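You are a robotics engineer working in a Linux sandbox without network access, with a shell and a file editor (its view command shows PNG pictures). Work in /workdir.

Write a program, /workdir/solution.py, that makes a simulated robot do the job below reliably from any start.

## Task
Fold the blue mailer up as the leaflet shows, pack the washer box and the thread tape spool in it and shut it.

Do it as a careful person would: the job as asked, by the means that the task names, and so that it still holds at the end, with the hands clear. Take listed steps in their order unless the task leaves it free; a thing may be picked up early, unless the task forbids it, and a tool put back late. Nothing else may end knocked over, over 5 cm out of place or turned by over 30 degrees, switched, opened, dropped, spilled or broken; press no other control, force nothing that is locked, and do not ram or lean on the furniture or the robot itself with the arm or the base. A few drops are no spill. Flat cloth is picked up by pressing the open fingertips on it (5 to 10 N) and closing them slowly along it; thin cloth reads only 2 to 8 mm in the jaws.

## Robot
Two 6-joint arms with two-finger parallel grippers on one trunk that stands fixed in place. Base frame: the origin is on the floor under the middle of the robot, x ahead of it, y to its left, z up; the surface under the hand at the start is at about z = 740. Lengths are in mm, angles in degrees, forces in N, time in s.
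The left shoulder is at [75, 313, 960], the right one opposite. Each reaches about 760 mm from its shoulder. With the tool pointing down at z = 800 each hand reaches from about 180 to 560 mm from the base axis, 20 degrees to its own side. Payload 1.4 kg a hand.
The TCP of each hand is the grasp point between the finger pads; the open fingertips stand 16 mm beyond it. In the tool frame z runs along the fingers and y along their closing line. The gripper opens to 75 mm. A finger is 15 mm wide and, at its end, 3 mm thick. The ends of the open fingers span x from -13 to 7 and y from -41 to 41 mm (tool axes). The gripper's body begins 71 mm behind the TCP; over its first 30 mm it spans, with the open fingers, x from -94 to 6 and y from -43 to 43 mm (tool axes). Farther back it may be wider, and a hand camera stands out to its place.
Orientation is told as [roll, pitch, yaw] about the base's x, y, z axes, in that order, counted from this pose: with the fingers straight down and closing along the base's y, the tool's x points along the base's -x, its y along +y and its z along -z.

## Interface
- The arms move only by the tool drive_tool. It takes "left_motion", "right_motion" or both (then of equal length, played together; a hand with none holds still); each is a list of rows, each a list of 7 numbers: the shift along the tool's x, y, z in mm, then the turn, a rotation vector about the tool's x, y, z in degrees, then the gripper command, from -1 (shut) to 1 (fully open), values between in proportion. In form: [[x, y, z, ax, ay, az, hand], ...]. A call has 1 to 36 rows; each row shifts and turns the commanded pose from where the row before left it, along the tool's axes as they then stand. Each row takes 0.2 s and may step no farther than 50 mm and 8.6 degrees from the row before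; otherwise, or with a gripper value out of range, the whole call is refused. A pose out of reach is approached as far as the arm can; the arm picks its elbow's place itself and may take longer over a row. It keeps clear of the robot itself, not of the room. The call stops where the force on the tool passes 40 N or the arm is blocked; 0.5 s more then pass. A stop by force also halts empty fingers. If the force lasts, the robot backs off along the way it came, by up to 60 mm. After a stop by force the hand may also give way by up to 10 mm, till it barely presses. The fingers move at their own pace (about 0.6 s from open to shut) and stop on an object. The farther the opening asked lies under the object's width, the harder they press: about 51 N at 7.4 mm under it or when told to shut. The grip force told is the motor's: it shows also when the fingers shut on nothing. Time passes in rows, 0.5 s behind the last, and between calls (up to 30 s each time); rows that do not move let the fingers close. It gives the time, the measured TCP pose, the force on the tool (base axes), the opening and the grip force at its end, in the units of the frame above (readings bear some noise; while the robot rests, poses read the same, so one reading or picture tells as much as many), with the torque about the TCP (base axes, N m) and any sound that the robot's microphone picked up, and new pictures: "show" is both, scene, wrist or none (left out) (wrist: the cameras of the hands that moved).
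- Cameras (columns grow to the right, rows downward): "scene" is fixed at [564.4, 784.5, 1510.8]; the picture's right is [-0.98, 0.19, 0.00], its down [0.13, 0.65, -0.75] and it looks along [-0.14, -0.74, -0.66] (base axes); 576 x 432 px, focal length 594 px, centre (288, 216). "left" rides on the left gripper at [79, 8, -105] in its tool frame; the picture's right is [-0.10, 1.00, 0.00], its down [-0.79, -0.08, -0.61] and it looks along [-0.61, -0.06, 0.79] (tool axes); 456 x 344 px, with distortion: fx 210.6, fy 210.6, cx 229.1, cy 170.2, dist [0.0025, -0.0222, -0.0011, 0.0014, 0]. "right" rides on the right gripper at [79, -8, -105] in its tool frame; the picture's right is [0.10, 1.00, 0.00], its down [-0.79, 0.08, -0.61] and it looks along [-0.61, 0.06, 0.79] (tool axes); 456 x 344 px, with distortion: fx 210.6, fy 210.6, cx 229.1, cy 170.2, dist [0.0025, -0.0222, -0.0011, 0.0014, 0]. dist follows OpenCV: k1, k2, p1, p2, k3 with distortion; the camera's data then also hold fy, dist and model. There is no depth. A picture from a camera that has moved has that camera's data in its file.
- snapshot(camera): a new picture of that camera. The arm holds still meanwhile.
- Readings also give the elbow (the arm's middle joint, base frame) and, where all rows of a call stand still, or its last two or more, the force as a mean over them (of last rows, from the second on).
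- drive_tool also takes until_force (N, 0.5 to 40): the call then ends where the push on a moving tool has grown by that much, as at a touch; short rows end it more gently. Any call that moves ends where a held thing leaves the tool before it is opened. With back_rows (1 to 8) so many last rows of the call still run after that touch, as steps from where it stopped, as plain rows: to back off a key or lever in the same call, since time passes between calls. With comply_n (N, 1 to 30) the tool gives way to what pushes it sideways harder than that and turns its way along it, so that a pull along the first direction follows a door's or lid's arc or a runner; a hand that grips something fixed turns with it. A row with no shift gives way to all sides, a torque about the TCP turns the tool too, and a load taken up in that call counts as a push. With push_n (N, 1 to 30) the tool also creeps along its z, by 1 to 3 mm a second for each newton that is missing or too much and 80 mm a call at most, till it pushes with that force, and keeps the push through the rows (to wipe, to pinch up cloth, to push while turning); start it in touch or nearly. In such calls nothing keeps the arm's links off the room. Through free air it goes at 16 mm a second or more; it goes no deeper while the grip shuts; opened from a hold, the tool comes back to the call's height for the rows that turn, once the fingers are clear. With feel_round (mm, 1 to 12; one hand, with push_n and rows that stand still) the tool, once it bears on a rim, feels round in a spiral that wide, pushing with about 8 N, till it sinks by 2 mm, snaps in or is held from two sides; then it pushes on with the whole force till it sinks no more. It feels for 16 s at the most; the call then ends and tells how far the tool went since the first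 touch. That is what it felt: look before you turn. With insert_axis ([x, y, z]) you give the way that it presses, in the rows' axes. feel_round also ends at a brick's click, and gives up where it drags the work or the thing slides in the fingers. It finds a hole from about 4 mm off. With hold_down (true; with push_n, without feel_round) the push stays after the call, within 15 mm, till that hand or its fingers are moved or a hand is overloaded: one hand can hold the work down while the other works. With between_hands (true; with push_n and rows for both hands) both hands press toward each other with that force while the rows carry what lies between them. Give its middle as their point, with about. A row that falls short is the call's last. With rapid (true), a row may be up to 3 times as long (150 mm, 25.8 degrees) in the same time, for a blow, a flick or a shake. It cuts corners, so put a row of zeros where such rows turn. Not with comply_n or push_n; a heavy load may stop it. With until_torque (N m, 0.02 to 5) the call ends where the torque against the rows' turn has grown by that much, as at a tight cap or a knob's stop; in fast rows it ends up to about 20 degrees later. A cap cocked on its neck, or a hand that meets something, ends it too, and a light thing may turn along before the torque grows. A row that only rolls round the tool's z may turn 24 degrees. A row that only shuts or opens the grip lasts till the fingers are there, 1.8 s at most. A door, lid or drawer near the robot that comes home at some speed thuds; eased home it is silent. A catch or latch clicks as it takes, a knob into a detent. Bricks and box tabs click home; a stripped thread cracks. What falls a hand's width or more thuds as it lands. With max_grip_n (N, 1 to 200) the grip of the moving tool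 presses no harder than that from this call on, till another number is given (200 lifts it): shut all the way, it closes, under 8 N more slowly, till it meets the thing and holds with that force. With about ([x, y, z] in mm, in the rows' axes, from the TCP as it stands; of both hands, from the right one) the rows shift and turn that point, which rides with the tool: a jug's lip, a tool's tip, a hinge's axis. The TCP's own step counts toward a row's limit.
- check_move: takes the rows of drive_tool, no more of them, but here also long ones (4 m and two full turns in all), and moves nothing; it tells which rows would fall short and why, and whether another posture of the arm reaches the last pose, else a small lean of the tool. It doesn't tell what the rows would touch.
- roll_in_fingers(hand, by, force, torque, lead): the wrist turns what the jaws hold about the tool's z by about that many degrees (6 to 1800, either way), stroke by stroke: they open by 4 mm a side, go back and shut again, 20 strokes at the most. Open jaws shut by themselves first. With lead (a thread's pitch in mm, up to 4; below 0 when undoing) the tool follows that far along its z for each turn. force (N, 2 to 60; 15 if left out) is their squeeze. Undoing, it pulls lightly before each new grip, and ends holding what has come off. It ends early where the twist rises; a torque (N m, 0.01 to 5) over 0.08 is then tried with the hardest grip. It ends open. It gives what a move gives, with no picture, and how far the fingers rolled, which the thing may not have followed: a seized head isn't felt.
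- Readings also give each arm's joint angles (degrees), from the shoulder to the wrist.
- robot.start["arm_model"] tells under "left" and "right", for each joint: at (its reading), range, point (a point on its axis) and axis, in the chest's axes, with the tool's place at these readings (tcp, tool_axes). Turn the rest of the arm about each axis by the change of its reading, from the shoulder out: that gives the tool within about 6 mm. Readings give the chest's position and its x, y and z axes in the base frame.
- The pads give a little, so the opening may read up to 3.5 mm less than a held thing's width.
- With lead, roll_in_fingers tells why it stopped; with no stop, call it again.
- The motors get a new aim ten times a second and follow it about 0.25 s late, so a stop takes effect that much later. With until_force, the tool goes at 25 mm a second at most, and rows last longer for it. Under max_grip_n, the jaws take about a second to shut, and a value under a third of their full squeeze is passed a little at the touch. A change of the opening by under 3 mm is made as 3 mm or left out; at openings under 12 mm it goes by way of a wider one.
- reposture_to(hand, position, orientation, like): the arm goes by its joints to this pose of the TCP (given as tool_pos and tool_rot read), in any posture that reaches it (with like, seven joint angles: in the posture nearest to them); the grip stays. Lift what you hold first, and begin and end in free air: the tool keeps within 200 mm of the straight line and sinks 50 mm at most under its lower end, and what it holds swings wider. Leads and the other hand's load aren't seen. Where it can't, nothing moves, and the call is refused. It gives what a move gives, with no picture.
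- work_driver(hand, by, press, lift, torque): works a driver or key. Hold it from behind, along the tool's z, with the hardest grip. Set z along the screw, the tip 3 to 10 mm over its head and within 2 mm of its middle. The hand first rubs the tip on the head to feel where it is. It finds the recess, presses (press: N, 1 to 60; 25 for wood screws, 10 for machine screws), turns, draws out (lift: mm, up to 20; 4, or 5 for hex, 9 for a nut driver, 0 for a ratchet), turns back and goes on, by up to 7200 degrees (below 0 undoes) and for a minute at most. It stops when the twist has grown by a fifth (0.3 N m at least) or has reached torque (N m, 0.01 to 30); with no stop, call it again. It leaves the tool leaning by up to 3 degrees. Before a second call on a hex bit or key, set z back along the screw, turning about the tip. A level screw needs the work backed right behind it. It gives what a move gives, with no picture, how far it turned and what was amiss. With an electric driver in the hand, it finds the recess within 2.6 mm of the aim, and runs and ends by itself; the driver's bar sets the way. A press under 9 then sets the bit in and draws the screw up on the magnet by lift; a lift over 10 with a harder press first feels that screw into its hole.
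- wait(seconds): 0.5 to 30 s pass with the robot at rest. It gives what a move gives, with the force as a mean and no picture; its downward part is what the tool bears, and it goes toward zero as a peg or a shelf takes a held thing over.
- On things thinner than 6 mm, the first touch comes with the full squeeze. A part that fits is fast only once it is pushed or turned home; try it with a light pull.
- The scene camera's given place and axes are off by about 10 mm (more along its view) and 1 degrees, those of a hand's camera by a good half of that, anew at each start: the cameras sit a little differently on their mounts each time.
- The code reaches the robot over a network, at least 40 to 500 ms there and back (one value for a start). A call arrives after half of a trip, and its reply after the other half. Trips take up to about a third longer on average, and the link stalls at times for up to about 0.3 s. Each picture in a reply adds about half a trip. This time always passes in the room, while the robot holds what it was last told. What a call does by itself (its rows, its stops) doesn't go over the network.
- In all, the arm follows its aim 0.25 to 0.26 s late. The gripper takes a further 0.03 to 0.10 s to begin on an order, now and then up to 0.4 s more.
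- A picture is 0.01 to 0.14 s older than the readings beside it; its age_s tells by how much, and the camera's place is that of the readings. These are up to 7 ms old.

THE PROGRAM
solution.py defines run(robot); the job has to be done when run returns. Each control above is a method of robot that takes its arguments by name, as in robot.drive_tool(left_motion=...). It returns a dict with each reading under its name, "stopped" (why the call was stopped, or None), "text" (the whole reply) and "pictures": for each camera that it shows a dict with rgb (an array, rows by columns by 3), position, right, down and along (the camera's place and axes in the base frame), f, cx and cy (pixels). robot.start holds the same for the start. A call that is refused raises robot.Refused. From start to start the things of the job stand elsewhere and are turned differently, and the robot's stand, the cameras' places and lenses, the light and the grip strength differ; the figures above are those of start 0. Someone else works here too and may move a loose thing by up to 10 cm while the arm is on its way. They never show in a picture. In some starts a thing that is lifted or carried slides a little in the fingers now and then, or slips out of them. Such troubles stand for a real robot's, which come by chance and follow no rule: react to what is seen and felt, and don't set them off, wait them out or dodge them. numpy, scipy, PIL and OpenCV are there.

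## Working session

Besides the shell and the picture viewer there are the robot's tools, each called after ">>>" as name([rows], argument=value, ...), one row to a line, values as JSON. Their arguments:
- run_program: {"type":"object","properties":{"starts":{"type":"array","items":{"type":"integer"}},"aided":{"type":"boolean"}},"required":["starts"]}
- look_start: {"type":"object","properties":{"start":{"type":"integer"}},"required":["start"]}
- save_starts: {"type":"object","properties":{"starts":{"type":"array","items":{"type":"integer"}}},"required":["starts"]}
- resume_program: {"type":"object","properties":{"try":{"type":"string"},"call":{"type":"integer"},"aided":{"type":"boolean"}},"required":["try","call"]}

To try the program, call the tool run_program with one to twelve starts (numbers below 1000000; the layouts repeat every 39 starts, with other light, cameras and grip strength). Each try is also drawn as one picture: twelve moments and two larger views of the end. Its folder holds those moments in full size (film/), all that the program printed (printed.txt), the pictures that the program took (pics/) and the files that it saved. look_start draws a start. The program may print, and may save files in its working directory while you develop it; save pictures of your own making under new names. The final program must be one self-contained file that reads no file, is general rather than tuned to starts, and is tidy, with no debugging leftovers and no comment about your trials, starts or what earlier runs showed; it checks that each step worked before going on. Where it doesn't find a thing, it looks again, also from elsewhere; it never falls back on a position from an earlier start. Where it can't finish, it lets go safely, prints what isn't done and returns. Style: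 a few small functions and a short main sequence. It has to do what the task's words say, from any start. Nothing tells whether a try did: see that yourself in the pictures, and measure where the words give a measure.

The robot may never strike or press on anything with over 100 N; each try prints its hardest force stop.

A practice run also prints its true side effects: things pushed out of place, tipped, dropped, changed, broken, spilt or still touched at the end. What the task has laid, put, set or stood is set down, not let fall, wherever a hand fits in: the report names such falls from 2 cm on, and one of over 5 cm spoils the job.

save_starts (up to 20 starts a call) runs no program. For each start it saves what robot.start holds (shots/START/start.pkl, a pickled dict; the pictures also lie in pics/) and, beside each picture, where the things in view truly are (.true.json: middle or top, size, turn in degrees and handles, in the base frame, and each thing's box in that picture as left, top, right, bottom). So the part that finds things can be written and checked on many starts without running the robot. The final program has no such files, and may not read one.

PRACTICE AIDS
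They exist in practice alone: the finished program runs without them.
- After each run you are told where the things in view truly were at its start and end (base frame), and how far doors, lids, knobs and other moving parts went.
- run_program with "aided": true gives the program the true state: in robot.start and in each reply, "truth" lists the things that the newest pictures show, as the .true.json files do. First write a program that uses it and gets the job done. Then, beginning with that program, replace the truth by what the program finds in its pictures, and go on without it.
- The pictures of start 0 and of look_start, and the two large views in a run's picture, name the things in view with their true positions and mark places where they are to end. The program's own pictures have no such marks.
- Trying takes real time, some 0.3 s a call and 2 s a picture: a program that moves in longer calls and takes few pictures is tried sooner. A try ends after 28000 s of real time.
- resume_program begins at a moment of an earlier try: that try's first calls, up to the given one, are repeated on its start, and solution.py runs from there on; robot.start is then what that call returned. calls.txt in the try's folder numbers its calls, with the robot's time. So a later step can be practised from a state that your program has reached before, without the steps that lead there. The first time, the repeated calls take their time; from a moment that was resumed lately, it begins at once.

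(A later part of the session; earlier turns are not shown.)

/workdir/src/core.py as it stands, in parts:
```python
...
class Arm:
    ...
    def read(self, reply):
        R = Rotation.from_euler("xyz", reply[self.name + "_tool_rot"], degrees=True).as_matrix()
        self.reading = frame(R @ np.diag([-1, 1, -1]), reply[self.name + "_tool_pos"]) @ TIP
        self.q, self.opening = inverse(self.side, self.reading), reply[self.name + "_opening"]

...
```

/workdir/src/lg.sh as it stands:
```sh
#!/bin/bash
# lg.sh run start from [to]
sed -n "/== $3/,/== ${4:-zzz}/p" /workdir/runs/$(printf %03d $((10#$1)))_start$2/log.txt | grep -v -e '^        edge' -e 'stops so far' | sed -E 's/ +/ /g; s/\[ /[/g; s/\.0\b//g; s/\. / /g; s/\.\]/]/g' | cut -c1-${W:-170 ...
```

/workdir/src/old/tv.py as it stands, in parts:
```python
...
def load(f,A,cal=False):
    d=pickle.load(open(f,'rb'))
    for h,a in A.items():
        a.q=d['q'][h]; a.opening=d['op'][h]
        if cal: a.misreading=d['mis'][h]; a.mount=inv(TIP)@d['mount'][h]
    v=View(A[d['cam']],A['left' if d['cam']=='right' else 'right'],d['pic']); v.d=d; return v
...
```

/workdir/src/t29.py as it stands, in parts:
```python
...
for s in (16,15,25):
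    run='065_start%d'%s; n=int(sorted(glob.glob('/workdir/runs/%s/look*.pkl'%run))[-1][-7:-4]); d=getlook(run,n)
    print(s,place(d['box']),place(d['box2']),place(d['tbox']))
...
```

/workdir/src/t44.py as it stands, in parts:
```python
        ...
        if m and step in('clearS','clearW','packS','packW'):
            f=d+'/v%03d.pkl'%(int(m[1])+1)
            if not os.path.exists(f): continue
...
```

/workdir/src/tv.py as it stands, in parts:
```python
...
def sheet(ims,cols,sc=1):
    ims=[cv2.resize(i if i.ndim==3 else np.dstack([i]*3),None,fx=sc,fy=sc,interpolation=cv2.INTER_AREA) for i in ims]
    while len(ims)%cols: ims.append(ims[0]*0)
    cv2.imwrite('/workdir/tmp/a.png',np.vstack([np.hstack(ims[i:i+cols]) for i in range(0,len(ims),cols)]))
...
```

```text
truly, parts that move: blue mailer left back ear turns from 90 (shut) to 0 (open) degrees: 0 at the start, -1.2 to 155.7 on the way, 89.5 at the end; blue mailer back wall turns from 90 (shut) to 0 (open) degrees: -0 at the start, -0 to 137.5 on the way, 91.1 at the end; blue mailer left lid wing turns from 90 (shut) to 0 (open) degrees: 0 at the start, -0.1 to 161.9 on the way, 94.9 at the end; blue mailer lid turns from 90 (shut) to 0 (open) degrees: -0 at the start, -1.2 to 91.4 on the way, 91.4 at the end; blue mailer left outer wall turns from 90 (shut) to 0 (open) degrees: -0 at the start, -0 to 90.4 on the way, 89.5 at the end; blue mailer left wall top turns from 90 (shut) to 0 (open) degrees: 0 at the start, -0.2 to 94.2 on the way, 92.5 at the end; blue mailer tuck flap turns from 90 (shut) to 0 (open) degrees: -0 at the start, -1.4 to 118.4 on the way, 88.1 at the end; blue mailer left inner wall turns from 90 (shut) to 0 (open) degrees: 0 at the start, 0 to 108.2 on the way, 86.8 at the end

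start 247: the program ran to its end; ended at 605 s after 218 calls; force stops 0; side effects: none; picture: runs/080_start247/film.png
truly, at the start (base frame, mm): blue mailer middle [313.0, -136.0, 741.0], turned -72.0 degrees; washer box middle [462.0, 164.0, 749.0], turned -13.0 degrees; blue mailer inside top [317.0, -135.0, 743.0], turned -72.0 degrees; thread tape spool middle [561.0, 83.0, 748.0], turned 40.0 degrees; blue mailer front wall middle [235.0, -162.0, 741.0], turned to 0.0 degrees (shut 90.0, open 0.0); blue mailer back wall middle [392.0, -110.0, 741.0], turned to -0.0 degrees (shut 90.0, open 0.0); blue mailer left outer wall middle [276.0, -25.0, 741.0], turned to -0.0 degrees (shut 90.0, open 0.0); blue mailer right outer wall middle [350.0, -248.0, 741.0], turned to -0.0 degrees (shut 90.0, open 0.0); blue mailer left front ear middle [201.0, -59.0, 741.0], turned to -0.0 degrees (shut 90.0, open 0.0); blue mailer left back ear middle [356.0, -8.0, 741.0], turned to 0.0 degrees (shut 90.0, open 0.0); blue mailer right front ear middle [270.0, -265.0, 741.0], turned to -0.0 degrees (shut 90.0, open 0.0); blue mailer right back ear middle [425.0, -214.0, 741.0], turned to 0.0 degrees (shut 90.0, open 0.0); blue mailer left wall top middle [266.0, 6.0, 741.0], turned to 0.0 degrees (shut 90.0, open 0.0); blue mailer right wall top middle [360.0, -279.0, 741.0], turned to 0.0 degrees (shut 90.0, open 0.0); blue mailer lid middle [469.0, -84.0, 741.0], turned to -0.0 degrees (shut 90.0, open 0.0); blue mailer left inner wall middle [256.0, 36.0, 741.0], turned to 0.0 degrees (shut 90.0, open 0.0)
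truly, at the end (base frame, mm): blue mailer right wall top middle [393.0, -75.0, 799.0], turned to 93.0 degrees (shut 90.0, open 0.0); blue mailer left wall top middle [393.0, 95.0, 799.0], turned to 92.5 degrees (shut 90.0, open 0.0); blue mailer right outer wall middle [393.0, -78.0, 771.0], turned to 89.5 degrees (shut 90.0, open 0.0); blue mailer right inner wall middle [393.0, -71.0, 771.0], turned to 86.3 degrees (shut 90.0, open 0.0); blue mailer right lid wing middle [394.0, -65.0, 776.0], turned to 94.0 degrees (shut 90.0, open 0.0); blue mailer left outer wall middle [393.0, 99.0, 771.0], turned to 89.5 degrees (shut 90.0, open 0.0); blue mailer left inner wall middle [393.0, 92.0, 771.0], turned to 86.8 degrees (shut 90.0, open 0.0); blue mailer left lid wing middle [394.0, 86.0, 776.0], turned to 94.0 degrees (shut 90.0, open 0.0); blue mailer lid middle [394.0, 10.0, 797.0], turned to 91.4 degrees (shut 90.0, open 0.0); blue mailer front wall middle [339.0, 10.0, 770.0], turned to 89.3 degrees (shut 90.0, open 0.0); blue mailer back wall middle [447.0, 10.0, 771.0], turned to 91.2 degrees (shut 90.0, open 0.0); leaflet middle [612.0, -363.0, 873.0], turned -151.0 degrees; yellow dish towel middle [727.0, -8.0, 769.0], its own corners [[770.0, -126.0, 746.0], [733.0, -24.0, 741.0], [706.0, 81.0, 741.0], [792.0, 14.0, 741.0]], 16% lying open
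truly, parts that move: blue mailer front wall turns from 90 (shut) to 0 (open) degrees: 0 at the start, 0 to 137.9 on the way, 89.3 at the end; blue mailer back wall turns from 90 (shut) to 0 (open) degrees: -0 at the start, -0.1 to 137.5 on the way, 91.2 at the end; blue mailer left outer wall turns from 90 (shut) to 0 (open) degrees: -0 at the start, -0 to 90.6 on the way, 89.5 at the end; blue mailer right outer wall turns from 90 (shut) to 0 (open) degrees: -0 at the start, -0.1 to 90.4 on the way, 89.5 at the end; blue mailer left front ear turns from 90 (shut) to 0 (open) degrees: -0 at the start, -4.4 to 160.4 on the way, 89.5 at the end; blue mailer left back ear turns from 90 (shut) to 0 (open) degrees: 0 at the start, -1.2 to 153.8 on the way, 89.5 at the end; blue mailer right front ear turns from 90 (shut) to 0 (open) degrees: -0 at the start, -4.4 to 159.9 on the way, 89.5 at the end; blue mailer right back ear turns from 90 (shut) to 0 (open) degrees: 0 at the start, -3.7 to 150.5 on the way, 89.5 at the end

start 248: the program ran to its end; ended at 665 s after 227 calls; force stops 0; side effects: none; picture: runs/080_start248/film.png
truly, at the start (base frame, mm): blue mailer middle [286.0, -195.0, 741.0], turned -156.0 degrees; washer box middle [489.0, 172.0, 749.0], turned 140.0 degrees; blue mailer inside top [287.0, -199.0, 743.0], turned -156.0 degrees; thread tape spool middle [529.0, 52.0, 748.0], turned 54.0 degrees; blue mailer front wall middle [252.0, -119.0, 741.0], turned to 0.0 degrees (shut 90.0, open 0.0); blue mailer back wall middle [320.0, -271.0, 741.0], turned to -0.0 degrees (shut 90.0, open 0.0); blue mailer left outer wall middle [393.0, -147.0, 741.0], turned to -0.0 degrees (shut 90.0, open 0.0); blue mailer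 left front ear middle [352.0, -76.0, 741.0], turned to -0.0 degrees (shut 90.0, open 0.0); blue mailer right outer wall middle [178.0, -243.0, 741.0], turned to -0.0 degrees (shut 90.0, open 0.0); blue mailer right front ear middle [153.0, -164.0, 741.0], turned to -0.0 degrees (shut 90.0, open 0.0); blue mailer left wall top middle [423.0, -134.0, 741.0], turned to 0.0 degrees (shut 90.0, open 0.0); blue mailer left back ear middle [418.0, -226.0, 741.0], turned to 0.0 degrees (shut 90.0, open 0.0); blue mailer right back ear middle [220.0, -314.0, 741.0], turned to 0.0 degrees (shut 90.0, open 0.0); blue mailer right wall top middle [149.0, -256.0, 741.0], turned to 0.0 degrees (shut 90.0, open 0.0); blue mailer left inner wall middle [452.0, -122.0, 741.0], turned to 0.0 degrees (shut 90.0, open 0.0); blue mailer lid middle [352.0, -345.0, 741.0], turned to -0.0 degrees (shut 90.0, open 0.0)
truly, at the end (base frame, mm): blue mailer right wall top middle [358.0, -98.0, 799.0], turned to 92.8 degrees (shut 90.0, open 0.0); blue mailer right outer wall middle [358.0, -101.0, 771.0], turned to 89.5 degrees (shut 90.0, open 0.0); blue mailer left wall top middle [376.0, 72.0, 799.0], turned to 92.3 degrees (shut 90.0, open 0.0); blue mailer right lid wing middle [360.0, -88.0, 776.0], turned to 93.9 degrees (shut 90.0, open 0.0); blue mailer right inner wall middle [359.0, -94.0, 771.0], turned to 86.4 degrees (shut 90.0, open 0.0); blue mailer left outer wall middle [377.0, 75.0, 771.0], turned to 89.5 degrees (shut 90.0, open 0.0); blue mailer left inner wall middle [376.0, 68.0, 771.0], turned to 87.0 degrees (shut 90.0, open 0.0); blue mailer left lid wing middle [376.0, 62.0, 776.0], turned to 94.1 degrees (shut 90.0, open 0.0); blue mailer lid middle [368.0,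 -13.0, 797.0], turned to 91.4 degrees (shut 90.0, open 0.0); blue mailer front wall middle [313.0, -7.0, 770.0], turned to 89.3 degrees (shut 90.0, open 0.0); leaflet middle [681.0, -428.0, 873.0], turned -131.0 degrees; yellow dish towel middle [727.0, -8.0, 769.0], its own corners [[770.0, -126.0, 746.0], [733.0, -24.0, 741.0], [706.0, 81.0, 741.0], [792.0, 14.0, 741.0]], 16% lying open
truly, parts that move: blue mailer front wall turns from 90 (shut) to 0 (open) degrees: 0 at the start, 0 to 137.6 on the way, 89.3 at the end; blue mailer back wall turns from 90 (shut) to 0 (open) degrees: -0 at the start, -0 to 137.5 on the way, 91.2 at the end; blue mailer left outer wall turns from 90 (shut) to 0 (open) degrees: -0 at the start, -0 to 90.4 on the way, 89.5 at the end; blue mailer left front ear turns from 90 (shut) to 0 (open) degrees: -0 at the start, -3.9 to 150.9 on the way, 89.5 at the end; blue mailer right outer wall turns from 90 (shut) to 0 (open) degrees: -0 at the start, -0 to 90.4 on the way, 89.5 at the end; blue mailer right front ear turns from 90 (shut) to 0 (open) degrees: -0 at the start, -3.9 to 159.7 on the way, 89.5 at the end; blue mailer left wall top turns from 90 (shut) to 0 (open) degrees: 0 at the start, -0.2 to 94.2 on the way, 92.3 at the end; blue mailer left back ear turns from 90 (shut) to 0 (open) degrees: 0 at the start, -1.2 to 152.5 on the way, 89.5 at the end

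start 249: the program ran to its end; ended at 636 s after 234 calls; force stops 0; side effects: none; picture: runs/080_start249/film.png
truly, at the start (base frame, mm): blue mailer middle [342.0, -252.0, 741.0], turned -101.0 degrees; washer box middle [477.0, 71.0, 749.0], turned 105.0 degrees; blue mailer inside top [346.0, -253.0, 743.0], turned -101.0 degrees; thread tape spool middle [543.0, 7.0, 748.0], turned 38.0 degrees; blue mailer front wall middle [261.0, -237.0, 741.0], turned to 0.0 degrees (shut 90.0, open 0.0); blue mailer left outer wall middle [363.0, -137.0, 741.0], turned to -0.0 degrees (shut 90.0, open 0.0); blue mailer back wall middle [424.0, -268.0, 741.0], turned to -0.0 degrees (shut 90.0, open 0.0); blue mailer left front ear middle [282.0, -131.0, 741.0], turned to -0.0 degrees (shut 90.0, open 0.0); blue mailer right front ear middle [242.0, -344.0, 741.0], turned to -0.0 degrees (shut 90.0, open 0.0); blue mailer right outer wall middle [321.0, -368.0, 741.0], turned to -0.0 degrees (shut 90.0, open 0.0); blue mailer left wall top middle [369.0, -105.0, 741.0], turned to 0.0 degrees (shut 90.0, open 0.0); blue mailer left back ear middle [442.0, -160.0, 741.0], turned to 0.0 degrees (shut 90.0, open 0.0); blue mailer right back ear middle [402.0, -374.0, 741.0], turned to 0.0 degrees (shut 90.0, open 0.0); blue mailer right wall top middle [315.0, -400.0, 741.0], turned to 0.0 degrees (shut 90.0, open 0.0); blue mailer left inner wall middle [375.0, -74.0, 741.0], turned to 0.0 degrees (shut 90.0, open 0.0); blue mailer lid middle [504.0, -282.0, 741.0], turned to -0.0 degrees (shut 90.0, open 0.0)
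truly, at the end (base frame, mm): blue mailer right wall top middle [405.0, -89.0, 799.0], turned to 93.3 degrees (shut 90.0, open 0.0); blue mailer left wall top middle [414.0, 81.0, 799.0], turned to 93.2 degrees (shut 90.0, open 0.0); blue mailer right outer wall middle [405.0, -92.0, 771.0], turned to 89.5 degrees (shut 90.0, open 0.0); blue mailer left outer wall middle [414.0, 85.0, 771.0], turned to 89.5 degrees (shut 90.0, open 0.0); blue mailer right inner wall middle [405.0, -85.0, 771.0], turned to 86.0 degrees (shut 90.0, open 0.0); blue mailer left inner wall middle [414.0, 77.0, 771.0], turned to 86.1 degrees (shut 90.0, open 0.0); blue mailer right lid wing middle [406.0, -80.0, 776.0], turned to 93.5 degrees (shut 90.0, open 0.0); blue mailer left lid wing middle [414.0, 72.0, 776.0], turned to 93.6 degrees (shut 90.0, open 0.0); blue mailer lid middle [410.0, -4.0, 797.0], turned to 91.3 degrees (shut 90.0, open 0.0); blue mailer front wall middle [355.0, -1.0, 770.0], turned to 89.2 degrees (shut 90.0, open 0.0); blue mailer back wall middle [463.0, -7.0, 771.0], turned to 91.2 degrees (shut 90.0, open 0.0); leaflet middle [654.0, -454.0, 873.0], turned -148.0 degrees; yellow dish towel middle [762.0, -114.0, 769.0], its own corners [[805.0, -232.0, 746.0], [768.0, -130.0, 741.0], [741.0, -25.0, 741.0], [828.0, -92.0, 741.0]], 16% lying open
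truly, parts that move: blue mailer front wall turns from 90 (shut) to 0 (open) degrees: 0 at the start, 0 to 137.4 on the way, 89.2 at the end; blue mailer left outer wall turns from 90 (shut) to 0 (open) degrees: -0 at the start, -0 to 90.5 on the way, 89.5 at the end; blue mailer back wall turns from 90 (shut) to 0 (open) degrees: -0 at the start, -0 to 137.6 on the way, 91.2 at the end; blue mailer left front ear turns from 90 (shut) to 0 (open) degrees: -0 at the start, -3.6 to 150.8 on the way, 89.5 at the end; blue mailer right front ear turns from 90 (shut) to 0 (open) degrees: -0 at the start, -3.6 to 161.4 on the way, 89.5 at the end; blue mailer right outer wall turns from 90 (shut) to 0 (open) degrees: -0 at the start, -1 to 90.4 on the way, 89.5 at the end; blue mailer left wall top turns from 90 (shut) to 0 (open) degrees: 0 at the start, -0.3 to 93.6 on the way, 93.2 at the end; blue mailer left back ear turns from 90 (shut) to 0 (open) degrees: 0 at the start, -1.2 to 152.9 on the way, 89.5 at the end
TROUBLE clear_way the thread tape spool wasn't caught

start 250: the program ran to its end; ended at 667 s after 220 calls; force stops 0; side effects: none; picture: runs/080_start250/film.png
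truly, at the start (base frame, mm): blue mailer middle [313.0, -158.0, 741.0], turned -143.0 degrees; washer box middle [473.0, 117.0, 749.0], turned -73.0 degrees; blue mailer inside top [316.0, -161.0, 743.0], turned -143.0 degrees; thread tape spool middle [598.0, 27.0, 748.0], turned 34.0 degrees; blue mailer back wall middle [363.0, -225.0, 741.0], turned to -0.0 degrees (shut 90.0, open 0.0); blue mailer left back ear middle [449.0, -158.0, 741.0], turned to 0.0 degrees (shut 90.0, open 0.0); blue mailer right back ear middle [275.0, -289.0, 741.0], turned to 0.0 degrees (shut 90.0, open 0.0); blue mailer lid middle [412.0, -290.0, 741.0], turned to -0.0 degrees (shut 90.0, open 0.0); blue mailer left outer wall middle [407.0, -88.0, 741.0], turned to -0.0 degrees (shut 90.0, open 0.0); blue mailer right outer wall middle [219.0, -229.0, 741.0], turned to -0.0 degrees (shut 90.0, open 0.0); blue mailer front wall middle [263.0, -92.0, 741.0], turned to 0.0 degrees (shut 90.0, open 0.0); blue mailer left lid wing middle [491.0, -231.0, 741.0], turned to 0.0 degrees (shut 90.0, open 0.0); blue mailer right lid wing middle [334.0, -349.0, 741.0], turned to 0.0 degrees (shut 90.0, open 0.0); blue mailer left wall top middle [433.0, -68.0, 741.0], turned to 0.0 degrees (shut 90.0, open 0.0); blue mailer right wall top middle [193.0, -248.0, 741.0], turned to 0.0 degrees (shut 90.0, open 0.0); blue mailer left front ear middle [351.0, -28.0, 741.0], turned to -0.0 degrees (shut 90.0, open 0.0)
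truly, at the end (base frame, mm): blue mailer left wall top middle [393.0, 93.0, 799.0], turned to 91.8 degrees (shut 90.0, open 0.0); blue mailer right wall top middle [386.0, -78.0, 799.0], turned to 92.8 degrees (shut 90.0, open 0.0); blue mailer right outer wall middle [386.0, -81.0, 771.0], turned to 89.5 degrees (shut 90.0, open 0.0); blue mailer left outer wall middle [393.0, 96.0, 771.0], turned to 89.5 degrees (shut 90.0, open 0.0); blue mailer left lid wing middle [393.0, 84.0, 776.0], turned to 91.4 degrees (shut 90.0, open 0.0); blue mailer left inner wall middle [392.0, 89.0, 771.0], turned to 87.5 degrees (shut 90.0, open 0.0); blue mailer right inner wall middle [386.0, -74.0, 771.0], turned to 86.5 degrees (shut 90.0, open 0.0); blue mailer right lid wing middle [387.0, -68.0, 776.0], turned to 94.6 degrees (shut 90.0, open 0.0); blue mailer lid middle [390.0, 8.0, 797.0], turned to 91.4 degrees (shut 90.0, open 0.0); blue mailer front wall middle [335.0, 10.0, 770.0], turned to 89.3 degrees (shut 90.0, open 0.0); blue mailer back wall middle [443.0, 6.0, 771.0], turned to 91.1 degrees (shut 90.0, open 0.0); leaflet middle [651.0, -377.0, 873.0], turned -129.0 degrees
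truly, parts that move: blue mailer back wall turns from 90 (shut) to 0 (open) degrees: -0 at the start, -0 to 137.3 on the way, 91.1 at the end; blue mailer left back ear turns from 90 (shut) to 0 (open) degrees: 0 at the start, -1.2 to 154.1 on the way, 89.5 at the end; blue mailer right back ear turns from 90 (shut) to 0 (open) degrees: 0 at the start, -3.6 to 153.4 on the way, 89.5 at the end; blue mailer lid turns from 90 (shut) to 0 (open) degrees: -0 at the start, -1.6 to 91.4 on the way, 91.4 at the end; blue mailer left outer wall turns from 90 (shut) to 0 (open) degrees: -0 at the start, -0 to 90.4 on the way, 89.5 at the end; blue mailer right outer wall turns from 90 (shut) to 0 (open) degrees: -0 at the start, -0.1 to 90.4 on the way, 89.5 at the end; blue mailer front wall turns from 90 (shut) to 0 (open) degrees: 0 at the start, 0 to 137.4 on the way, 89.3 at the end; blue mailer left lid wing turns from 90 (shut) to 0 (open) degrees: 0 at the start, 0 to 158.8 on the way, 91.4 at the end

start 251: the program ran to its end; ended at 579 s after 211 calls; force stops 0; side effects: none; picture: runs/080_start251/film.png
truly, at the start (base frame, mm): blue mailer middle [330.0, -77.0, 741.0], turned -124.0 degrees; washer box middle [499.0, 156.0, 749.0], turned -113.0 degrees; blue mailer inside top [333.0, -79.0, 743.0], turned -124.0 degrees; thread tape spool middle [537.0, 76.0, 748.0], turned 18.0 degrees; blue mailer right outer wall middle [264.0, -175.0, 741.0], turned to -0.0 degrees (shut 90.0, open 0.0); blue mailer back wall middle [399.0, -124.0, 741.0], turned to -0.0 degrees (shut 90.0, open 0.0); blue mailer right back ear middle [337.0, -213.0, 741.0], turned to 0.0 degrees (shut 90.0, open 0.0); blue mailer right wall top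 middle [246.0, -201.0, 741.0], turned to 0.0 degrees (shut 90.0, open 0.0); blue mailer front wall middle [261.0, -31.0, 741.0], turned to 0.0 degrees (shut 90.0, open 0.0); blue mailer right front ear middle [201.0, -122.0, 741.0], turned to -0.0 degrees (shut 90.0, open 0.0); blue mailer left front ear middle [323.0, 59.0, 741.0], turned to -0.0 degrees (shut 90.0, open 0.0); blue mailer right inner wall middle [228.0, -228.0, 741.0], turned to 0.0 degrees (shut 90.0, open 0.0); blue mailer right lid wing middle [412.0, -251.0, 741.0], turned to 0.0 degrees (shut 90.0, open 0.0); blue mailer lid middle [466.0, -169.0, 741.0], turned to -0.0 degrees (shut 90.0, open 0.0); blue mailer left outer wall middle [395.0, 20.0, 741.0], turned to -0.0 degrees (shut 90.0, open 0.0); blue mailer left inner wall middle [431.0, 74.0, 741.0], turned to 0.0 degrees (shut 90.0, open 0.0)
truly, at the end (base frame, mm): blue mailer left wall top middle [397.0, 83.0, 799.0], turned to 93.0 degrees (shut 90.0, open 0.0); blue mailer right wall top middle [367.0, -85.0, 799.0], turned to 92.8 degrees (shut 90.0, open 0.0); blue mailer left outer wall middle [398.0, 86.0, 771.0], turned to 89.5 degrees (shut 90.0, open 0.0); blue mailer right outer wall middle [367.0, -88.0, 771.0], turned to 89.5 degrees (shut 90.0, open 0.0); blue mailer left lid wing middle [397.0, 74.0, 776.0], turned to 91.5 degrees (shut 90.0, open 0.0); blue mailer left inner wall middle [397.0, 79.0, 771.0], turned to 86.3 degrees (shut 90.0, open 0.0); blue mailer right inner wall middle [368.0, -81.0, 771.0], turned to 86.5 degrees (shut 90.0, open 0.0); blue mailer right lid wing middle [370.0, -75.0, 776.0], turned to 94.5 degrees (shut 90.0, open 0.0); blue mailer lid middle [383.0, -1.0, 797.0], turned to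 91.5 degrees (shut 90.0, open 0.0); blue mailer front wall middle [329.0, 9.0, 770.0], turned to 89.4 degrees (shut 90.0, open 0.0); blue mailer back wall middle [435.0, -10.0, 771.0], turned to 91.1 degrees (shut 90.0, open 0.0); leaflet middle [684.0, -330.0, 873.0], turned -138.0 degrees
truly, parts that move: blue mailer right outer wall turns from 90 (shut) to 0 (open) degrees: -0 at the start, -0 to 90.5 on the way, 89.5 at the end; blue mailer back wall turns from 90 (shut) to 0 (open) degrees: -0 at the start, -0 to 137.5 on the way, 91.1 at the end; blue mailer right back ear turns from 90 (shut) to 0 (open) degrees: 0 at the start, -4 to 152.8 on the way, 89.5 at the end; blue mailer right wall top turns from 90 (shut) to 0 (open) degrees: 0 at the start, -0.1 to 99.1 on the way, 92.8 at the end; blue mailer front wall turns from 90 (shut) to 0 (open) degrees: 0 at the start, 0 to 138.2 on the way, 89.4 at the end; blue mailer right front ear turns from 90 (shut) to 0 (open) degrees: -0 at the start, -4.8 to 160.9 on the way, 89.5 at the end; blue mailer left front ear turns from 90 (shut) to 0 (open) degrees: -0 at the start, -4.8 to 154.4 on the way, 89.5 at the end; blue mailer right inner wall turns from 90 (shut) to 0 (open) degrees: 0 at the start, 0 to 112.8 on the way, 86.5 at the end

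start 252: the program ran to its end; ended at 612 s after 222 calls; force stops 0; side effects: none; picture: runs/080_start252/film.png
truly, at the start (base frame, mm): blue mailer middle [421.0, -96.0, 741.0], turned -135.0 degrees; washer box middle [581.0, 189.0, 749.0], turned 152.0 degrees; blue mailer inside top [424.0, -99.0, 743.0], turned -135.0 degrees; thread tape spool middle [665.0, 78.0, 748.0], turned 45.0 degrees; blue mailer right front ear middle [287.0, -115.0, 741.0], turned to -0.0 degrees (shut 90.0, open 0.0); blue mailer right outer wall middle [338.0, -179.0, 741.0], turned to -0.0 degrees (shut 90.0, open 0.0); blue mailer right wall top middle [315.0, -202.0, 741.0], turned to 0.0 degrees (shut 90.0, open 0.0); blue mailer left front ear middle [440.0, 39.0, 741.0], turned to -0.0 degrees (shut 90.0, open 0.0); blue mailer right inner wall middle [293.0, -224.0, 741.0], turned to 0.0 degrees (shut 90.0, open 0.0); blue mailer front wall middle [363.0, -37.0, 741.0], turned to 0.0 degrees (shut 90.0, open 0.0); blue mailer right back ear middle [402.0, -230.0, 741.0], turned to 0.0 degrees (shut 90.0, open 0.0); blue mailer back wall middle [480.0, -155.0, 741.0], turned to -0.0 degrees (shut 90.0, open 0.0); blue mailer left wall top middle [527.0, 10.0, 741.0], turned to 0.0 degrees (shut 90.0, open 0.0); blue mailer left outer wall middle [504.0, -13.0, 741.0], turned to -0.0 degrees (shut 90.0, open 0.0); blue mailer left inner wall middle [550.0, 33.0, 741.0], turned to 0.0 degrees (shut 90.0, open 0.0); blue mailer right lid wing middle [468.0, -282.0, 741.0], turned to 0.0 degrees (shut 90.0, open 0.0)
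truly, at the end (base frame, mm): blue mailer right wall top middle [388.0, -103.0, 799.0], turned to 92.8 degrees (shut 90.0, open 0.0); blue mailer left wall top middle [396.0, 67.0, 799.0], turned to 92.1 degrees (shut 90.0, open 0.0); blue mailer right outer wall middle [388.0, -106.0, 771.0], turned to 89.5 degrees (shut 90.0, open 0.0); blue mailer left outer wall middle [396.0, 71.0, 771.0], turned to 89.5 degrees (shut 90.0, open 0.0); blue mailer right inner wall middle [388.0, -99.0, 771.0], turned to 86.5 degrees (shut 90.0, open 0.0); blue mailer right lid wing middle [389.0, -93.0, 776.0], turned to 95.3 degrees (shut 90.0, open 0.0); blue mailer left inner wall middle [396.0, 64.0, 771.0], turned to 87.2 degrees (shut 90.0, open 0.0); blue mailer left lid wing middle [397.0, 58.0, 776.0], turned to 92.9 degrees (shut 90.0, open 0.0); blue mailer lid middle [393.0, -18.0, 797.0], turned to 91.4 degrees (shut 90.0, open 0.0); blue mailer front wall middle [338.0, -15.0, 770.0], turned to 89.3 degrees (shut 90.0, open 0.0); blue mailer back wall middle [446.0, -20.0, 771.0], turned to 91.1 degrees (shut 90.0, open 0.0); leaflet middle [731.0, -406.0, 873.0], turned -135.0 degrees
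truly, parts that move: blue mailer right front ear turns from 90 (shut) to 0 (open) degrees: -0 at the start, -3.7 to 162.3 on the way, 89.5 at the end; blue mailer right outer wall turns from 90 (shut) to 0 (open) degrees: -0 at the start, -0.7 to 90.4 on the way, 89.5 at the end; blue mailer right wall top turns from 90 (shut) to 0 (open) degrees: 0 at the start, 0 to 98.5 on the way, 92.8 at the end; blue mailer left front ear turns from 90 (shut) to 0 (open) degrees: -0 at the start, -3.7 to 152.7 on the way, 89.5 at the end; blue mailer right inner wall turns from 90 (shut) to 0 (open) degrees: 0 at the start, 0 to 112.2 on the way, 86.5 at the end; blue mailer front wall turns from 90 (shut) to 0 (open) degrees: 0 at the start, 0 to 137.4 on the way, 89.3 at the end; blue mailer right back ear turns from 90 (shut) to 0 (open) degrees: 0 at the start, -3.8 to 153.3 on the way, 89.5 at the end; blue mailer back wall turns from 90 (shut) to 0 (open) degrees: -0 at the start, -0 to 137.5 on the way, 91.1 at the end
TROUBLE fold_side the tabs haven't clicked home

start 253: the program ran to its end; ended at 615 s after 213 calls; force stops 0; side effects: none; picture: runs/080_start253/film.png
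truly, at the start (base frame, mm): blue mailer middle [378.0, -156.0, 741.0], turned -104.0 degrees; washer box middle [542.0, 63.0, 749.0], turned 133.0 degrees; blue mailer inside top [381.0, -157.0, 743.0], turned -104.0 degrees; thread tape spool middle [667.0, 50.0, 748.0], turned 38.0 degrees; blue mailer right front ear middle [272.0, -241.0, 741.0], turned to -0.0 degrees (shut 90.0, open 0.0); blue mailer right outer wall middle [348.0, -270.0, 741.0], turned to -0.0 degrees (shut 90.0, open 0.0); blue mailer right wall top middle [340.0, -302.0, 741.0], turned to 0.0 degrees (shut 90.0, open 0.0); blue mailer front wall middle [298.0, -136.0, 741.0], turned to 0.0 degrees (shut 90.0, open 0.0); blue mailer right inner wall middle [333.0, -332.0, 741.0], turned to 0.0 degrees (shut 90.0, open 0.0); blue mailer right back ear middle [430.0, -282.0, 741.0], turned to 0.0 degrees (shut 90.0, open 0.0); blue mailer back wall middle [458.0, -177.0, 741.0], turned to -0.0 degrees (shut 90.0, open 0.0); blue mailer left front ear middle [325.0, -31.0, 741.0], turned to -0.0 degrees (shut 90.0, open 0.0); blue mailer right lid wing middle [513.0, -292.0, 741.0], turned to 0.0 degrees (shut 90.0, open 0.0); blue mailer left outer wall middle [407.0, -43.0, 741.0], turned to -0.0 degrees (shut 90.0, open 0.0); blue mailer lid middle [537.0, -197.0, 741.0], turned to -0.0 degrees (shut 90.0, open 0.0); blue mailer left back ear middle [484.0, -71.0, 741.0], turned to 0.0 degrees (shut 90.0, open 0.0)
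truly, at the end (base frame, mm): blue mailer left wall top middle [386.0, 0.0, 799.0], turned to 92.2 degrees (shut 90.0, open 0.0); blue mailer right wall top middle [349.0, -167.0, 799.0], turned to 92.9 degrees (shut 90.0, open 0.0); blue mailer left outer wall middle [387.0, 3.0, 771.0], turned to 89.5 degrees (shut 90.0, open 0.0); blue mailer right outer wall middle [349.0, -170.0, 771.0], turned to 89.5 degrees (shut 90.0, open 0.0); blue mailer left lid wing middle [385.0, -9.0, 776.0], turned to 92.6 degrees (shut 90.0, open 0.0); blue mailer left inner wall middle [385.0, -4.0, 771.0], turned to 87.1 degrees (shut 90.0, open 0.0); blue mailer right inner wall middle [350.0, -163.0, 771.0], turned to 86.4 degrees (shut 90.0, open 0.0); blue mailer right lid wing middle [352.0, -157.0, 776.0], turned to 96.0 degrees (shut 90.0, open 0.0); blue mailer lid middle [368.0, -83.0, 797.0], turned to 91.4 degrees (shut 90.0, open 0.0); blue mailer front wall middle [315.0, -72.0, 770.0], turned to 89.3 degrees (shut 90.0, open 0.0); blue mailer back wall middle [420.0, -95.0, 771.0], turned to 91.1 degrees (shut 90.0, open 0.0)
truly, parts that move: blue mailer right front ear turns from 90 (shut) to 0 (open) degrees: -0 at the start, -3.9 to 158.5 on the way, 89.5 at the end; blue mailer right outer wall turns from 90 (shut) to 0 (open) degrees: -0 at the start, -0.5 to 90.4 on the way, 89.5 at the end; blue mailer right wall top turns from 90 (shut) to 0 (open) degrees: 0 at the start, 0 to 99.1 on the way, 92.9 at the end; blue mailer front wall turns from 90 (shut) to 0 (open) degrees: 0 at the start, -1.4 to 137.6 on the way, 89.3 at the end; blue mailer right inner wall turns from 90 (shut) to 0 (open) degrees: 0 at the start, 0 to 105.1 on the way, 86.4 at the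 end; blue mailer right back ear turns from 90 (shut) to 0 (open) degrees: 0 at the start, -4.1 to 148.3 on the way, 89.5 at the end; blue mailer back wall turns from 90 (shut) to 0 (open) degrees: -0 at the start, -0 to 136.9 on the way, 91.1 at the end; blue mailer left front ear turns from 90 (shut) to 0 (open) degrees: -0 at the start, -3.9 to 151.1 on the way, 89.5 at the end

start 254: the program ran to its end; ended at 642 s after 225 calls; force stops 0; side effects: none; picture: runs/080_start254/film.png
truly, at the start (base frame, mm): blue mailer middle [359.0, -55.0, 741.0], turned -130.0 degrees; washer box middle [575.0, 137.0, 749.0], turned -140.0 degrees; blue mailer inside top [362.0, -57.0, 743.0], turned -130.0 degrees; thread tape spool middle [627.0, 17.0, 748.0], turned 41.0 degrees; blue mailer right back ear middle [351.0, -190.0, 741.0], turned to 0.0 degrees (shut 90.0, open 0.0); blue mailer right outer wall middle [283.0, -144.0, 741.0], turned to -0.0 degrees (shut 90.0, open 0.0); blue mailer right wall top middle [262.0, -169.0, 741.0], turned to 0.0 degrees (shut 90.0, open 0.0); blue mailer right lid wing middle [421.0, -236.0, 741.0], turned to 0.0 degrees (shut 90.0, open 0.0); blue mailer right inner wall middle [242.0, -193.0, 741.0], turned to 0.0 degrees (shut 90.0, open 0.0); blue mailer back wall middle [422.0, -108.0, 741.0], turned to -0.0 degrees (shut 90.0, open 0.0); blue mailer lid middle [484.0, -161.0, 741.0], turned to -0.0 degrees (shut 90.0, open 0.0); blue mailer right front ear middle [226.0, -85.0, 741.0], turned to -0.0 degrees (shut 90.0, open 0.0); blue mailer front wall middle [296.0, -1.0, 741.0], turned to -0.0 degrees (shut 90.0, open 0.0); blue mailer tuck flap middle [544.0, -211.0, 741.0], turned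 to -0.0 degrees (shut 90.0, open 0.0); blue mailer left back ear middle [491.0, -25.0, 741.0], turned to 0.0 degrees (shut 90.0, open 0.0); blue mailer left lid wing middle [548.0, -86.0, 741.0], turned to 0.0 degrees (shut 90.0, open 0.0)
truly, at the end (base frame, mm): blue mailer left wall top middle [379.0, 72.0, 799.0], turned to 92.4 degrees (shut 90.0, open 0.0); blue mailer right wall top middle [359.0, -97.0, 799.0], turned to 92.8 degrees (shut 90.0, open 0.0); blue mailer left outer wall middle [380.0, 76.0, 771.0], turned to 89.5 degrees (shut 90.0, open 0.0); blue mailer left lid wing middle [379.0, 63.0, 776.0], turned to 93.4 degrees (shut 90.0, open 0.0); blue mailer left inner wall middle [379.0, 69.0, 771.0], turned to 86.9 degrees (shut 90.0, open 0.0); blue mailer right outer wall middle [358.0, -100.0, 771.0], turned to 89.5 degrees (shut 90.0, open 0.0); blue mailer right inner wall middle [359.0, -93.0, 771.0], turned to 86.5 degrees (shut 90.0, open 0.0); blue mailer right lid wing middle [361.0, -87.0, 776.0], turned to 93.6 degrees (shut 90.0, open 0.0); blue mailer lid middle [370.0, -12.0, 797.0], turned to 91.4 degrees (shut 90.0, open 0.0); blue mailer front wall middle [315.0, -6.0, 770.0], turned to 89.3 degrees (shut 90.0, open 0.0); blue mailer back wall middle [422.0, -19.0, 771.0], turned to 91.1 degrees (shut 90.0, open 0.0); leaflet middle [721.0, -403.0, 873.0], turned -130.0 degrees
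truly, parts that move: blue mailer right back ear turns from 90 (shut) to 0 (open) degrees: 0 at the start, -3.5 to 151.1 on the way, 89.5 at the end; blue mailer right outer wall turns from 90 (shut) to 0 (open) degrees: -0 at the start, -0.9 to 90.5 on the way, 89.5 at the end; blue mailer right wall top turns from 90 (shut) to 0 (open) degrees: 0 at the start, -0.1 to 99 on the way, 92.8 at the end; blue mailer right lid wing turns from 90 (shut) to 0 (open) degrees: 0 at the start, -0.9 to 161.2 on the way, 93.6 at the end; blue mailer right inner wall turns from 90 (shut) to 0 (open) degrees: 0 at the start, 0 to 110 on the way, 86.5 at the end; blue mailer back wall turns from 90 (shut) to 0 (open) degrees: -0 at the start, -0 to 137 on the way, 91.1 at the end; blue mailer lid turns from 90 (shut) to 0 (open) degrees: -0 at the start, -1.4 to 91.4 on the way, 91.4 at the end; blue mailer right front ear turns from 90 (shut) to 0 (open) degrees: -0 at the start, -5.4 to 164.7 on the way, 89.5 at the end
TROUBLE fold_side the side has sprung open

start 255: the program ran to its end; ended at 620 s after 223 calls; force stops 0; side effects: none; picture: runs/080_start255/film.png
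truly, at the start (base frame, mm): blue mailer middle [360.0, -64.0, 741.0], turned -157.0 degrees; washer box middle [484.0, 232.0, 749.0], turned 34.0 degrees; blue mailer inside top [361.0, -68.0, 743.0], turned -157.0 degrees; thread tape spool middle [549.0, 150.0, 748.0], turned 56.0 degrees; blue mailer right outer wall middle [252.0, -110.0, 741.0], turned to -0.0 degrees (shut 90.0, open 0.0); blue mailer right back ear middle [292.0, -182.0, 741.0], turned to 0.0 degrees (shut 90.0, open 0.0); blue mailer back wall middle [392.0, -141.0, 741.0], turned to -0.0 degrees (shut 90.0, open 0.0); blue mailer right wall top middle [222.0, -123.0, 741.0], turned to 0.0 degrees (shut 90.0, open 0.0); blue mailer left front ear middle [428.0, 53.0, 741.0], turned to -0.0 degrees (shut 90.0, open 0.0); blue mailer right front ear middle [228.0, -32.0, 741.0], turned to -0.0 degrees (shut 90.0, open 0.0); blue mailer right inner wall middle [193.0, -135.0, 741.0], turned to 0.0 degrees (shut 90.0, open 0.0); blue mailer front wall middle [327.0, 12.0, 741.0], turned to 0.0 degrees (shut 90.0, open 0.0); blue mailer right lid wing middle [334.0, -254.0, 741.0], turned to 0.0 degrees (shut 90.0, open 0.0); blue mailer lid middle [424.0, -216.0, 741.0], turned to -0.0 degrees (shut 90.0, open 0.0); blue mailer left back ear middle [492.0, -97.0, 741.0], turned to 0.0 degrees (shut 90.0, open 0.0); blue mailer left outer wall middle [468.0, -18.0, 741.0], turned to -0.0 degrees (shut 90.0, open 0.0)
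truly, at the end (base frame, mm): blue mailer right wall top middle [379.0, -37.0, 799.0], turned to 92.9 degrees (shut 90.0, open 0.0); blue mailer left wall top middle [385.0, 133.0, 799.0], turned to 91.9 degrees (shut 90.0, open 0.0); blue mailer right outer wall middle [379.0, -41.0, 771.0], turned to 89.5 degrees (shut 90.0, open 0.0); blue mailer left outer wall middle [385.0, 136.0, 771.0], turned to 89.5 degrees (shut 90.0, open 0.0); blue mailer right lid wing middle [380.0, -29.0, 776.0], turned to 91.1 degrees (shut 90.0, open 0.0); blue mailer right inner wall middle [379.0, -34.0, 771.0], turned to 86.3 degrees (shut 90.0, open 0.0); blue mailer left inner wall middle [385.0, 129.0, 771.0], turned to 87.4 degrees (shut 90.0, open 0.0); blue mailer left lid wing middle [386.0, 124.0, 776.0], turned to 93.0 degrees (shut 90.0, open 0.0); blue mailer lid middle [383.0, 48.0, 797.0], turned to 91.3 degrees (shut 90.0, open 0.0); blue mailer front wall middle [328.0, 50.0, 770.0], turned to 89.2 degrees (shut 90.0, open 0.0); blue mailer back wall middle [436.0, 46.0, 771.0], turned to 91.2 degrees (shut 90.0, open 0.0); leaflet middle [644.0, -318.0, 873.0], turned -127.0 degrees
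truly, parts that move: blue mailer right outer wall turns from 90 (shut) to 0 (open) degrees: -0 at the start, -0.8 to 90.4 on the way, 89.5 at the end; blue mailer right back ear turns from 90 (shut) to 0 (open) degrees: 0 at the start, -4.5 to 152 on the way, 89.5 at the end; blue mailer back wall turns from 90 (shut) to 0 (open) degrees: -0 at the start, -0 to 137.7 on the way, 91.2 at the end; blue mailer right wall top turns from 90 (shut) to 0 (open) degrees: 0 at the start, -0.2 to 98.6 on the way, 92.9 at the end; blue mailer left front ear turns from 90 (shut) to 0 (open) degrees: -0 at the start, -3.8 to 155 on the way, 89.5 at the end; blue mailer right front ear turns from 90 (shut) to 0 (open) degrees: -0 at the start, -3.8 to 156.8 on the way, 89.5 at the end; blue mailer right inner wall turns from 90 (shut) to 0 (open) degrees: 0 at the start, 0 to 98.9 on the way, 86.3 at the end; blue mailer front wall turns from 90 (shut) to 0 (open) degrees: 0 at the start, 0 to 137.5 on the way, 89.2 at the end
```

```bash
cd /workdir/src; W=150 ./lg.sh 80 239 clearS | head -40; echo; W=150 ./lg.sh 80 249 clearS slide;  echo; W=150 ./lg.sh 80 245 clearS slide; cat > t37.py <<'E'
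exec(open('tv.py').read())
R='/workdir/runs/%s/'%sys.argv[1]
ims=[]
for n in map(int,sys.argv[2:]):
    v=load(R+'v%03d.pkl'%n); im=(255*(v.rgb[...,::-1]/255)**.8).astype(np.uint8).copy(); cv2.putText(im,str(n),(5,20),0,.7,(0,0,255),2); ims.append(im)
sheet(ims,3)
E
ls ../runs/080_start239/v0[0-4]* | sed 's/.*v//' | tr '\n' ' '
```

```text
== clearS (call 7)
 #10 reach_over:1376 t19 l p[-262 104 98] e[1.2 -0.8 -1 ] o74.9
 #12 pick:1385 t21 l p[-235 121 7] e[-1.2 -3.3 2.9] o74.9
 #13 pick:1386 t24 l p[-235 125 30] e[-1 1.3 -4 ] o50.4
 #14 carry:1397 t27 l p[-433 147 33] e[1.5 -0.4 -1.1] o50.2
 #15 put:1403 t29 l p[-433 145 12] e[1.6 -1.9 7.9] o50.2
 #16 put:1406 t31 l p[-431 135 110] e[-1.4 0.7 3.4] o59
== clearW (call 16)
 #17 reach_over:1376 t34 l p[-259 27 104] e[1.2 3.4 4.9] o72.5
 #19 pick:1385 t38 l p[-287 24 5] e[5 0.8 1.6] o74.9
 #20 pick:1386 t43 l p[-289 23 35] e[2.8 -0 0.8] o17.3
TROUBLE clear_way the washer box wasn't caught
 #21 get_clear:1665 t45 r p[98 203 326] e[0.5 -0.4 -0.2] o74.9
 #22 get_clear:1666 t47 r p[17 94 151] e[4.2 0.7 1.1] o74.9
 #23 get_clear:1665 t50 l p[-275 19 141] e[-1.6 0.5 0.6] o41
 #24 get_clear:1666 t52 l p[-305 -114 149] e[1.4 -0.1 -0.8] o74.9
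 LOOK 26 attempt:1674 cpu 1.7 est [294.1 -78.7 -116.6] 
 true [301, -83, 741] -118 t0 
 #27 reach_over:1376 t58 l p[-261 20 102] e[-1.2 2.5 2.6] o74.9
 #29 seek:1333 t59 l p[-261 16 196] e[-1 -0.9 -1.2] o74.9
 #30 seek:1334 t64 r p[204 166 278] e[-5 -1.3 -2.1] o74.9 | l p[-401 -139 279] e[-1.5 -2 -0.9] o74.9
 #33 seek:1334 t66 r p[15 104 275] e[-1.3 0.1 -4.7] o74.9 | l p[-233 -19 283] e[1.1 1.9 3.5] o74.9
 #36 seek:1334 t69 r p[89 220 268] e[-3 -0.8 -1.6] o74.9 | l p[-373 -12 269] e[-0.7 0.3 -0.6] o74.9
 #39 seek:1335 t71 r p[12 93 148] e[-4 0.6 -2.4] o74.9
 #40 reach_over:1376 t74 l p[-278 24 102] e[-0.5 1.9 2.6] o74.9
 #42 seek:1333 t75 l p[-280 19 197] e[-3.2 -3.1 -0.3] o74.9
 #43 seek:1334 t80 r p[209 166 279] e[-0 -0.4 -1.3] o74.9 | l p[-400 -137 281] e[-1 -0 0.6] o74.9
 #46 seek:1334 t82 r p[19 101 282] e[2.1 -3.1 2.3] o74.9 | l p[-240 -20 281] e[-6.1 0.6 1.1] o74.9
 #49 seek:1334 t85 r p[92 219 271] e[-0.1 -1.1 0.8] o74.9 | l p[-375 -12 270] e[-2.8 -0.5 -0.3] o74.9
 #52 seek:1335 t87 r p[16 96 151] e[0.6 3.2 1.5] o74.9
 #53 reach_over:1376 t90 l p[-277 21 102] e[-0.7 -1.1 3.4] o74.9
 #55 seek:1333 t91 l p[-277 20 198] e[-0.4 -1.2 1.1] o74.9
 #56 seek:1334 t96 r p[208 165 279] e[-1.1 -2.2 -1.1] o74.9 | l p[-401 -137 281] e[-1.5 0.4 1.1] o74.9
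 #59 seek:1334 t98 r p[14 98 278] e[-2.3 -5.8 -2.4] o74.9 | l p[-236 -18 283] e[-2.1 3.1 3 ] o74.9
 #62 seek:1334 t101 r p[92 217 269] e[-0.8 -3.9 -0.6] o74.9 | l p[-373 -12 271] e[-0.4 0.3 0.8] o74.9
 #65 seek:1335 t103 r p[13 88 149] e[-2.4 -5 -0.7] o74.9
 #66 reach_over:1376 t106 l p[-278 20 103] e[-2.3 -1.5 3.9] o74.9
 #68 seek:1333 t107 l p[-281 22 197] e[-5.1 -0.1 0.7] o74.9
 #69 seek:1334 t112 r p[210 170 276] e[1.5 3 -3.6] o74.9 | l p[-402 -138 282] e[-2.2 -0.8 2 ] o74.9
 #72 seek:1334 t114 r p[19 104 279] e[3 -0.2 -1 ] o74.9 | l p[-237 -24 281] e[-3.2 -3.4 0.7] o74.9

== clearS (call 7)
 #10 reach_over:1376 t17 l p[-316 103 90] e[0.4 -2.7 0 ] o75
 #12 pick:1385 t20 l p[-290 150 11] e[-3.4 -4.6 5.7] o75
 #13 pick:1386 t26 l p[-286 155 30] e[0.7 0.3 -5.2] o0
TROUBLE clear_way the thread tape spool wasn't caught
 #14 get_clear:1665 t28 r p[-14 101 325] e[0.2 1.6 -1.7] o75
 #15 get_clear:1666 t30 r p[-61 8 148] e[-0.6 1.2 -1.6] o75
 #16 get_clear:1665 t33 l p[-303 128 133] e[-1 0.5 -3.5] o24
 #17 get_clear:1666 t35 l p[-437 -59 149] e[-2.8 -0.7 -0.6] o74.9
 LOOK 19 attempt:1674 cpu 1.6 est [328.5 -252.9 -100.7] 
 true [342, -252, 741] -101 t0 
 #20 reach_over:1376 t40 l p[-307 109 93] e[3.9 -0.8 3.5] o74.9
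 #22 reach_over:1376 t43 l p[-217 145 84] e[4.1 0.3 3.7] o74.9
 #24 pick:1385 t46 l p[-233 210 14] e[5.6 -0.7 7.8] o74.9
 #25 pick:1386 t49 l p[-237 208 27] e[1.5 -2.3 -8.8] o50.2
 #26 carry:1397 t52 l p[-441 233 30] e[2.4 -2.8 -6 ] o50.2
 #27 put:1403 t53 l p[-442 234 12] e[1.9 -1.9 6.1] o50.2
 #28 put:1406 t56 l p[-447 204 96] e[-0.5 -1.8 -3.9] o59.2
== clearW (call 28)
 #29 reach_over:1376 t58 l p[-318 54 101] e[3.4 0.4 2.3] o75
 #31 pick:1385 t64 l p[-339 80 9] e[0.8 0.5 5 ] o74.9
 #32 pick:1386 t68 l p[-339 78 30] e[1.2 -1.2 -3.6] o43.8
 #33 carry:1397 t70 l p[-536 204 39] e[3.1 7.7 4.8] o43.8
 #34 put:1403 t72 l p[-537 194 10] e[1.9 -1.8 6.2] o43.8
 #35 put:1406 t74 l p[-538 189 115] e[-0.4 7.1 8 ] o51.8
== slide (call 35)

== clearS (call 7)
 #10 reach_over:1376 t16 l p[-291 -0 92] e[-0.4 0.8 1.9] o75
 #12 pick:1385 t19 l p[-290 48 10] e[-0 -4.7 4.9] o75
 #13 pick:1386 t22 l p[-290 50 28] e[0.2 -2.4 -7.6] o51.1
 #14 carry:1397 t24 l p[-473 -4 37] e[-0.8 0.8 2.2] o51.1
 #15 put:1403 t26 l p[-471 -8 9] e[1.5 -2.8 4.3] o51.1
 #16 put:1406 t28 l p[-461 -27 97] e[-0.5 -1.4 -6.2] o59.1
== clearW (call 16)
 #17 reach_over:1376 t32 l p[-352 -65 97] e[0.2 -1.7 -0.2] o74.1
 #19 pick:1385 t35 l p[-331 -42 12] e[-3.4 -4.8 8.5] o74.1
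 #20 pick:1386 t38 l p[-331 -39 34] e[-3.7 -0.5 0.5] o45.3
 #21 carry:1397 t42 l p[-512 -106 28] e[3.2 -1.2 -5.8] o45.3
 #22 put:1403 t44 l p[-515 -105 14] e[0.8 -0.2 9.8] o45.3
 #23 put:1406 t46 l p[-506 -117 104] e[0.3 -0.9 -2.9] o52.2
== slide (call 23)
002.pkl 003.pkl 005.pkl 006.pkl 008.pkl 009.pkl 011.pkl 018.pkl 025.pkl 026.pkl 028.pkl 031.pkl 032.pkl 034.pkl 035.pkl 037.pkl 038.pkl 041.pkl 044.pkl 045.pkl 047.pkl 048.pkl 
```

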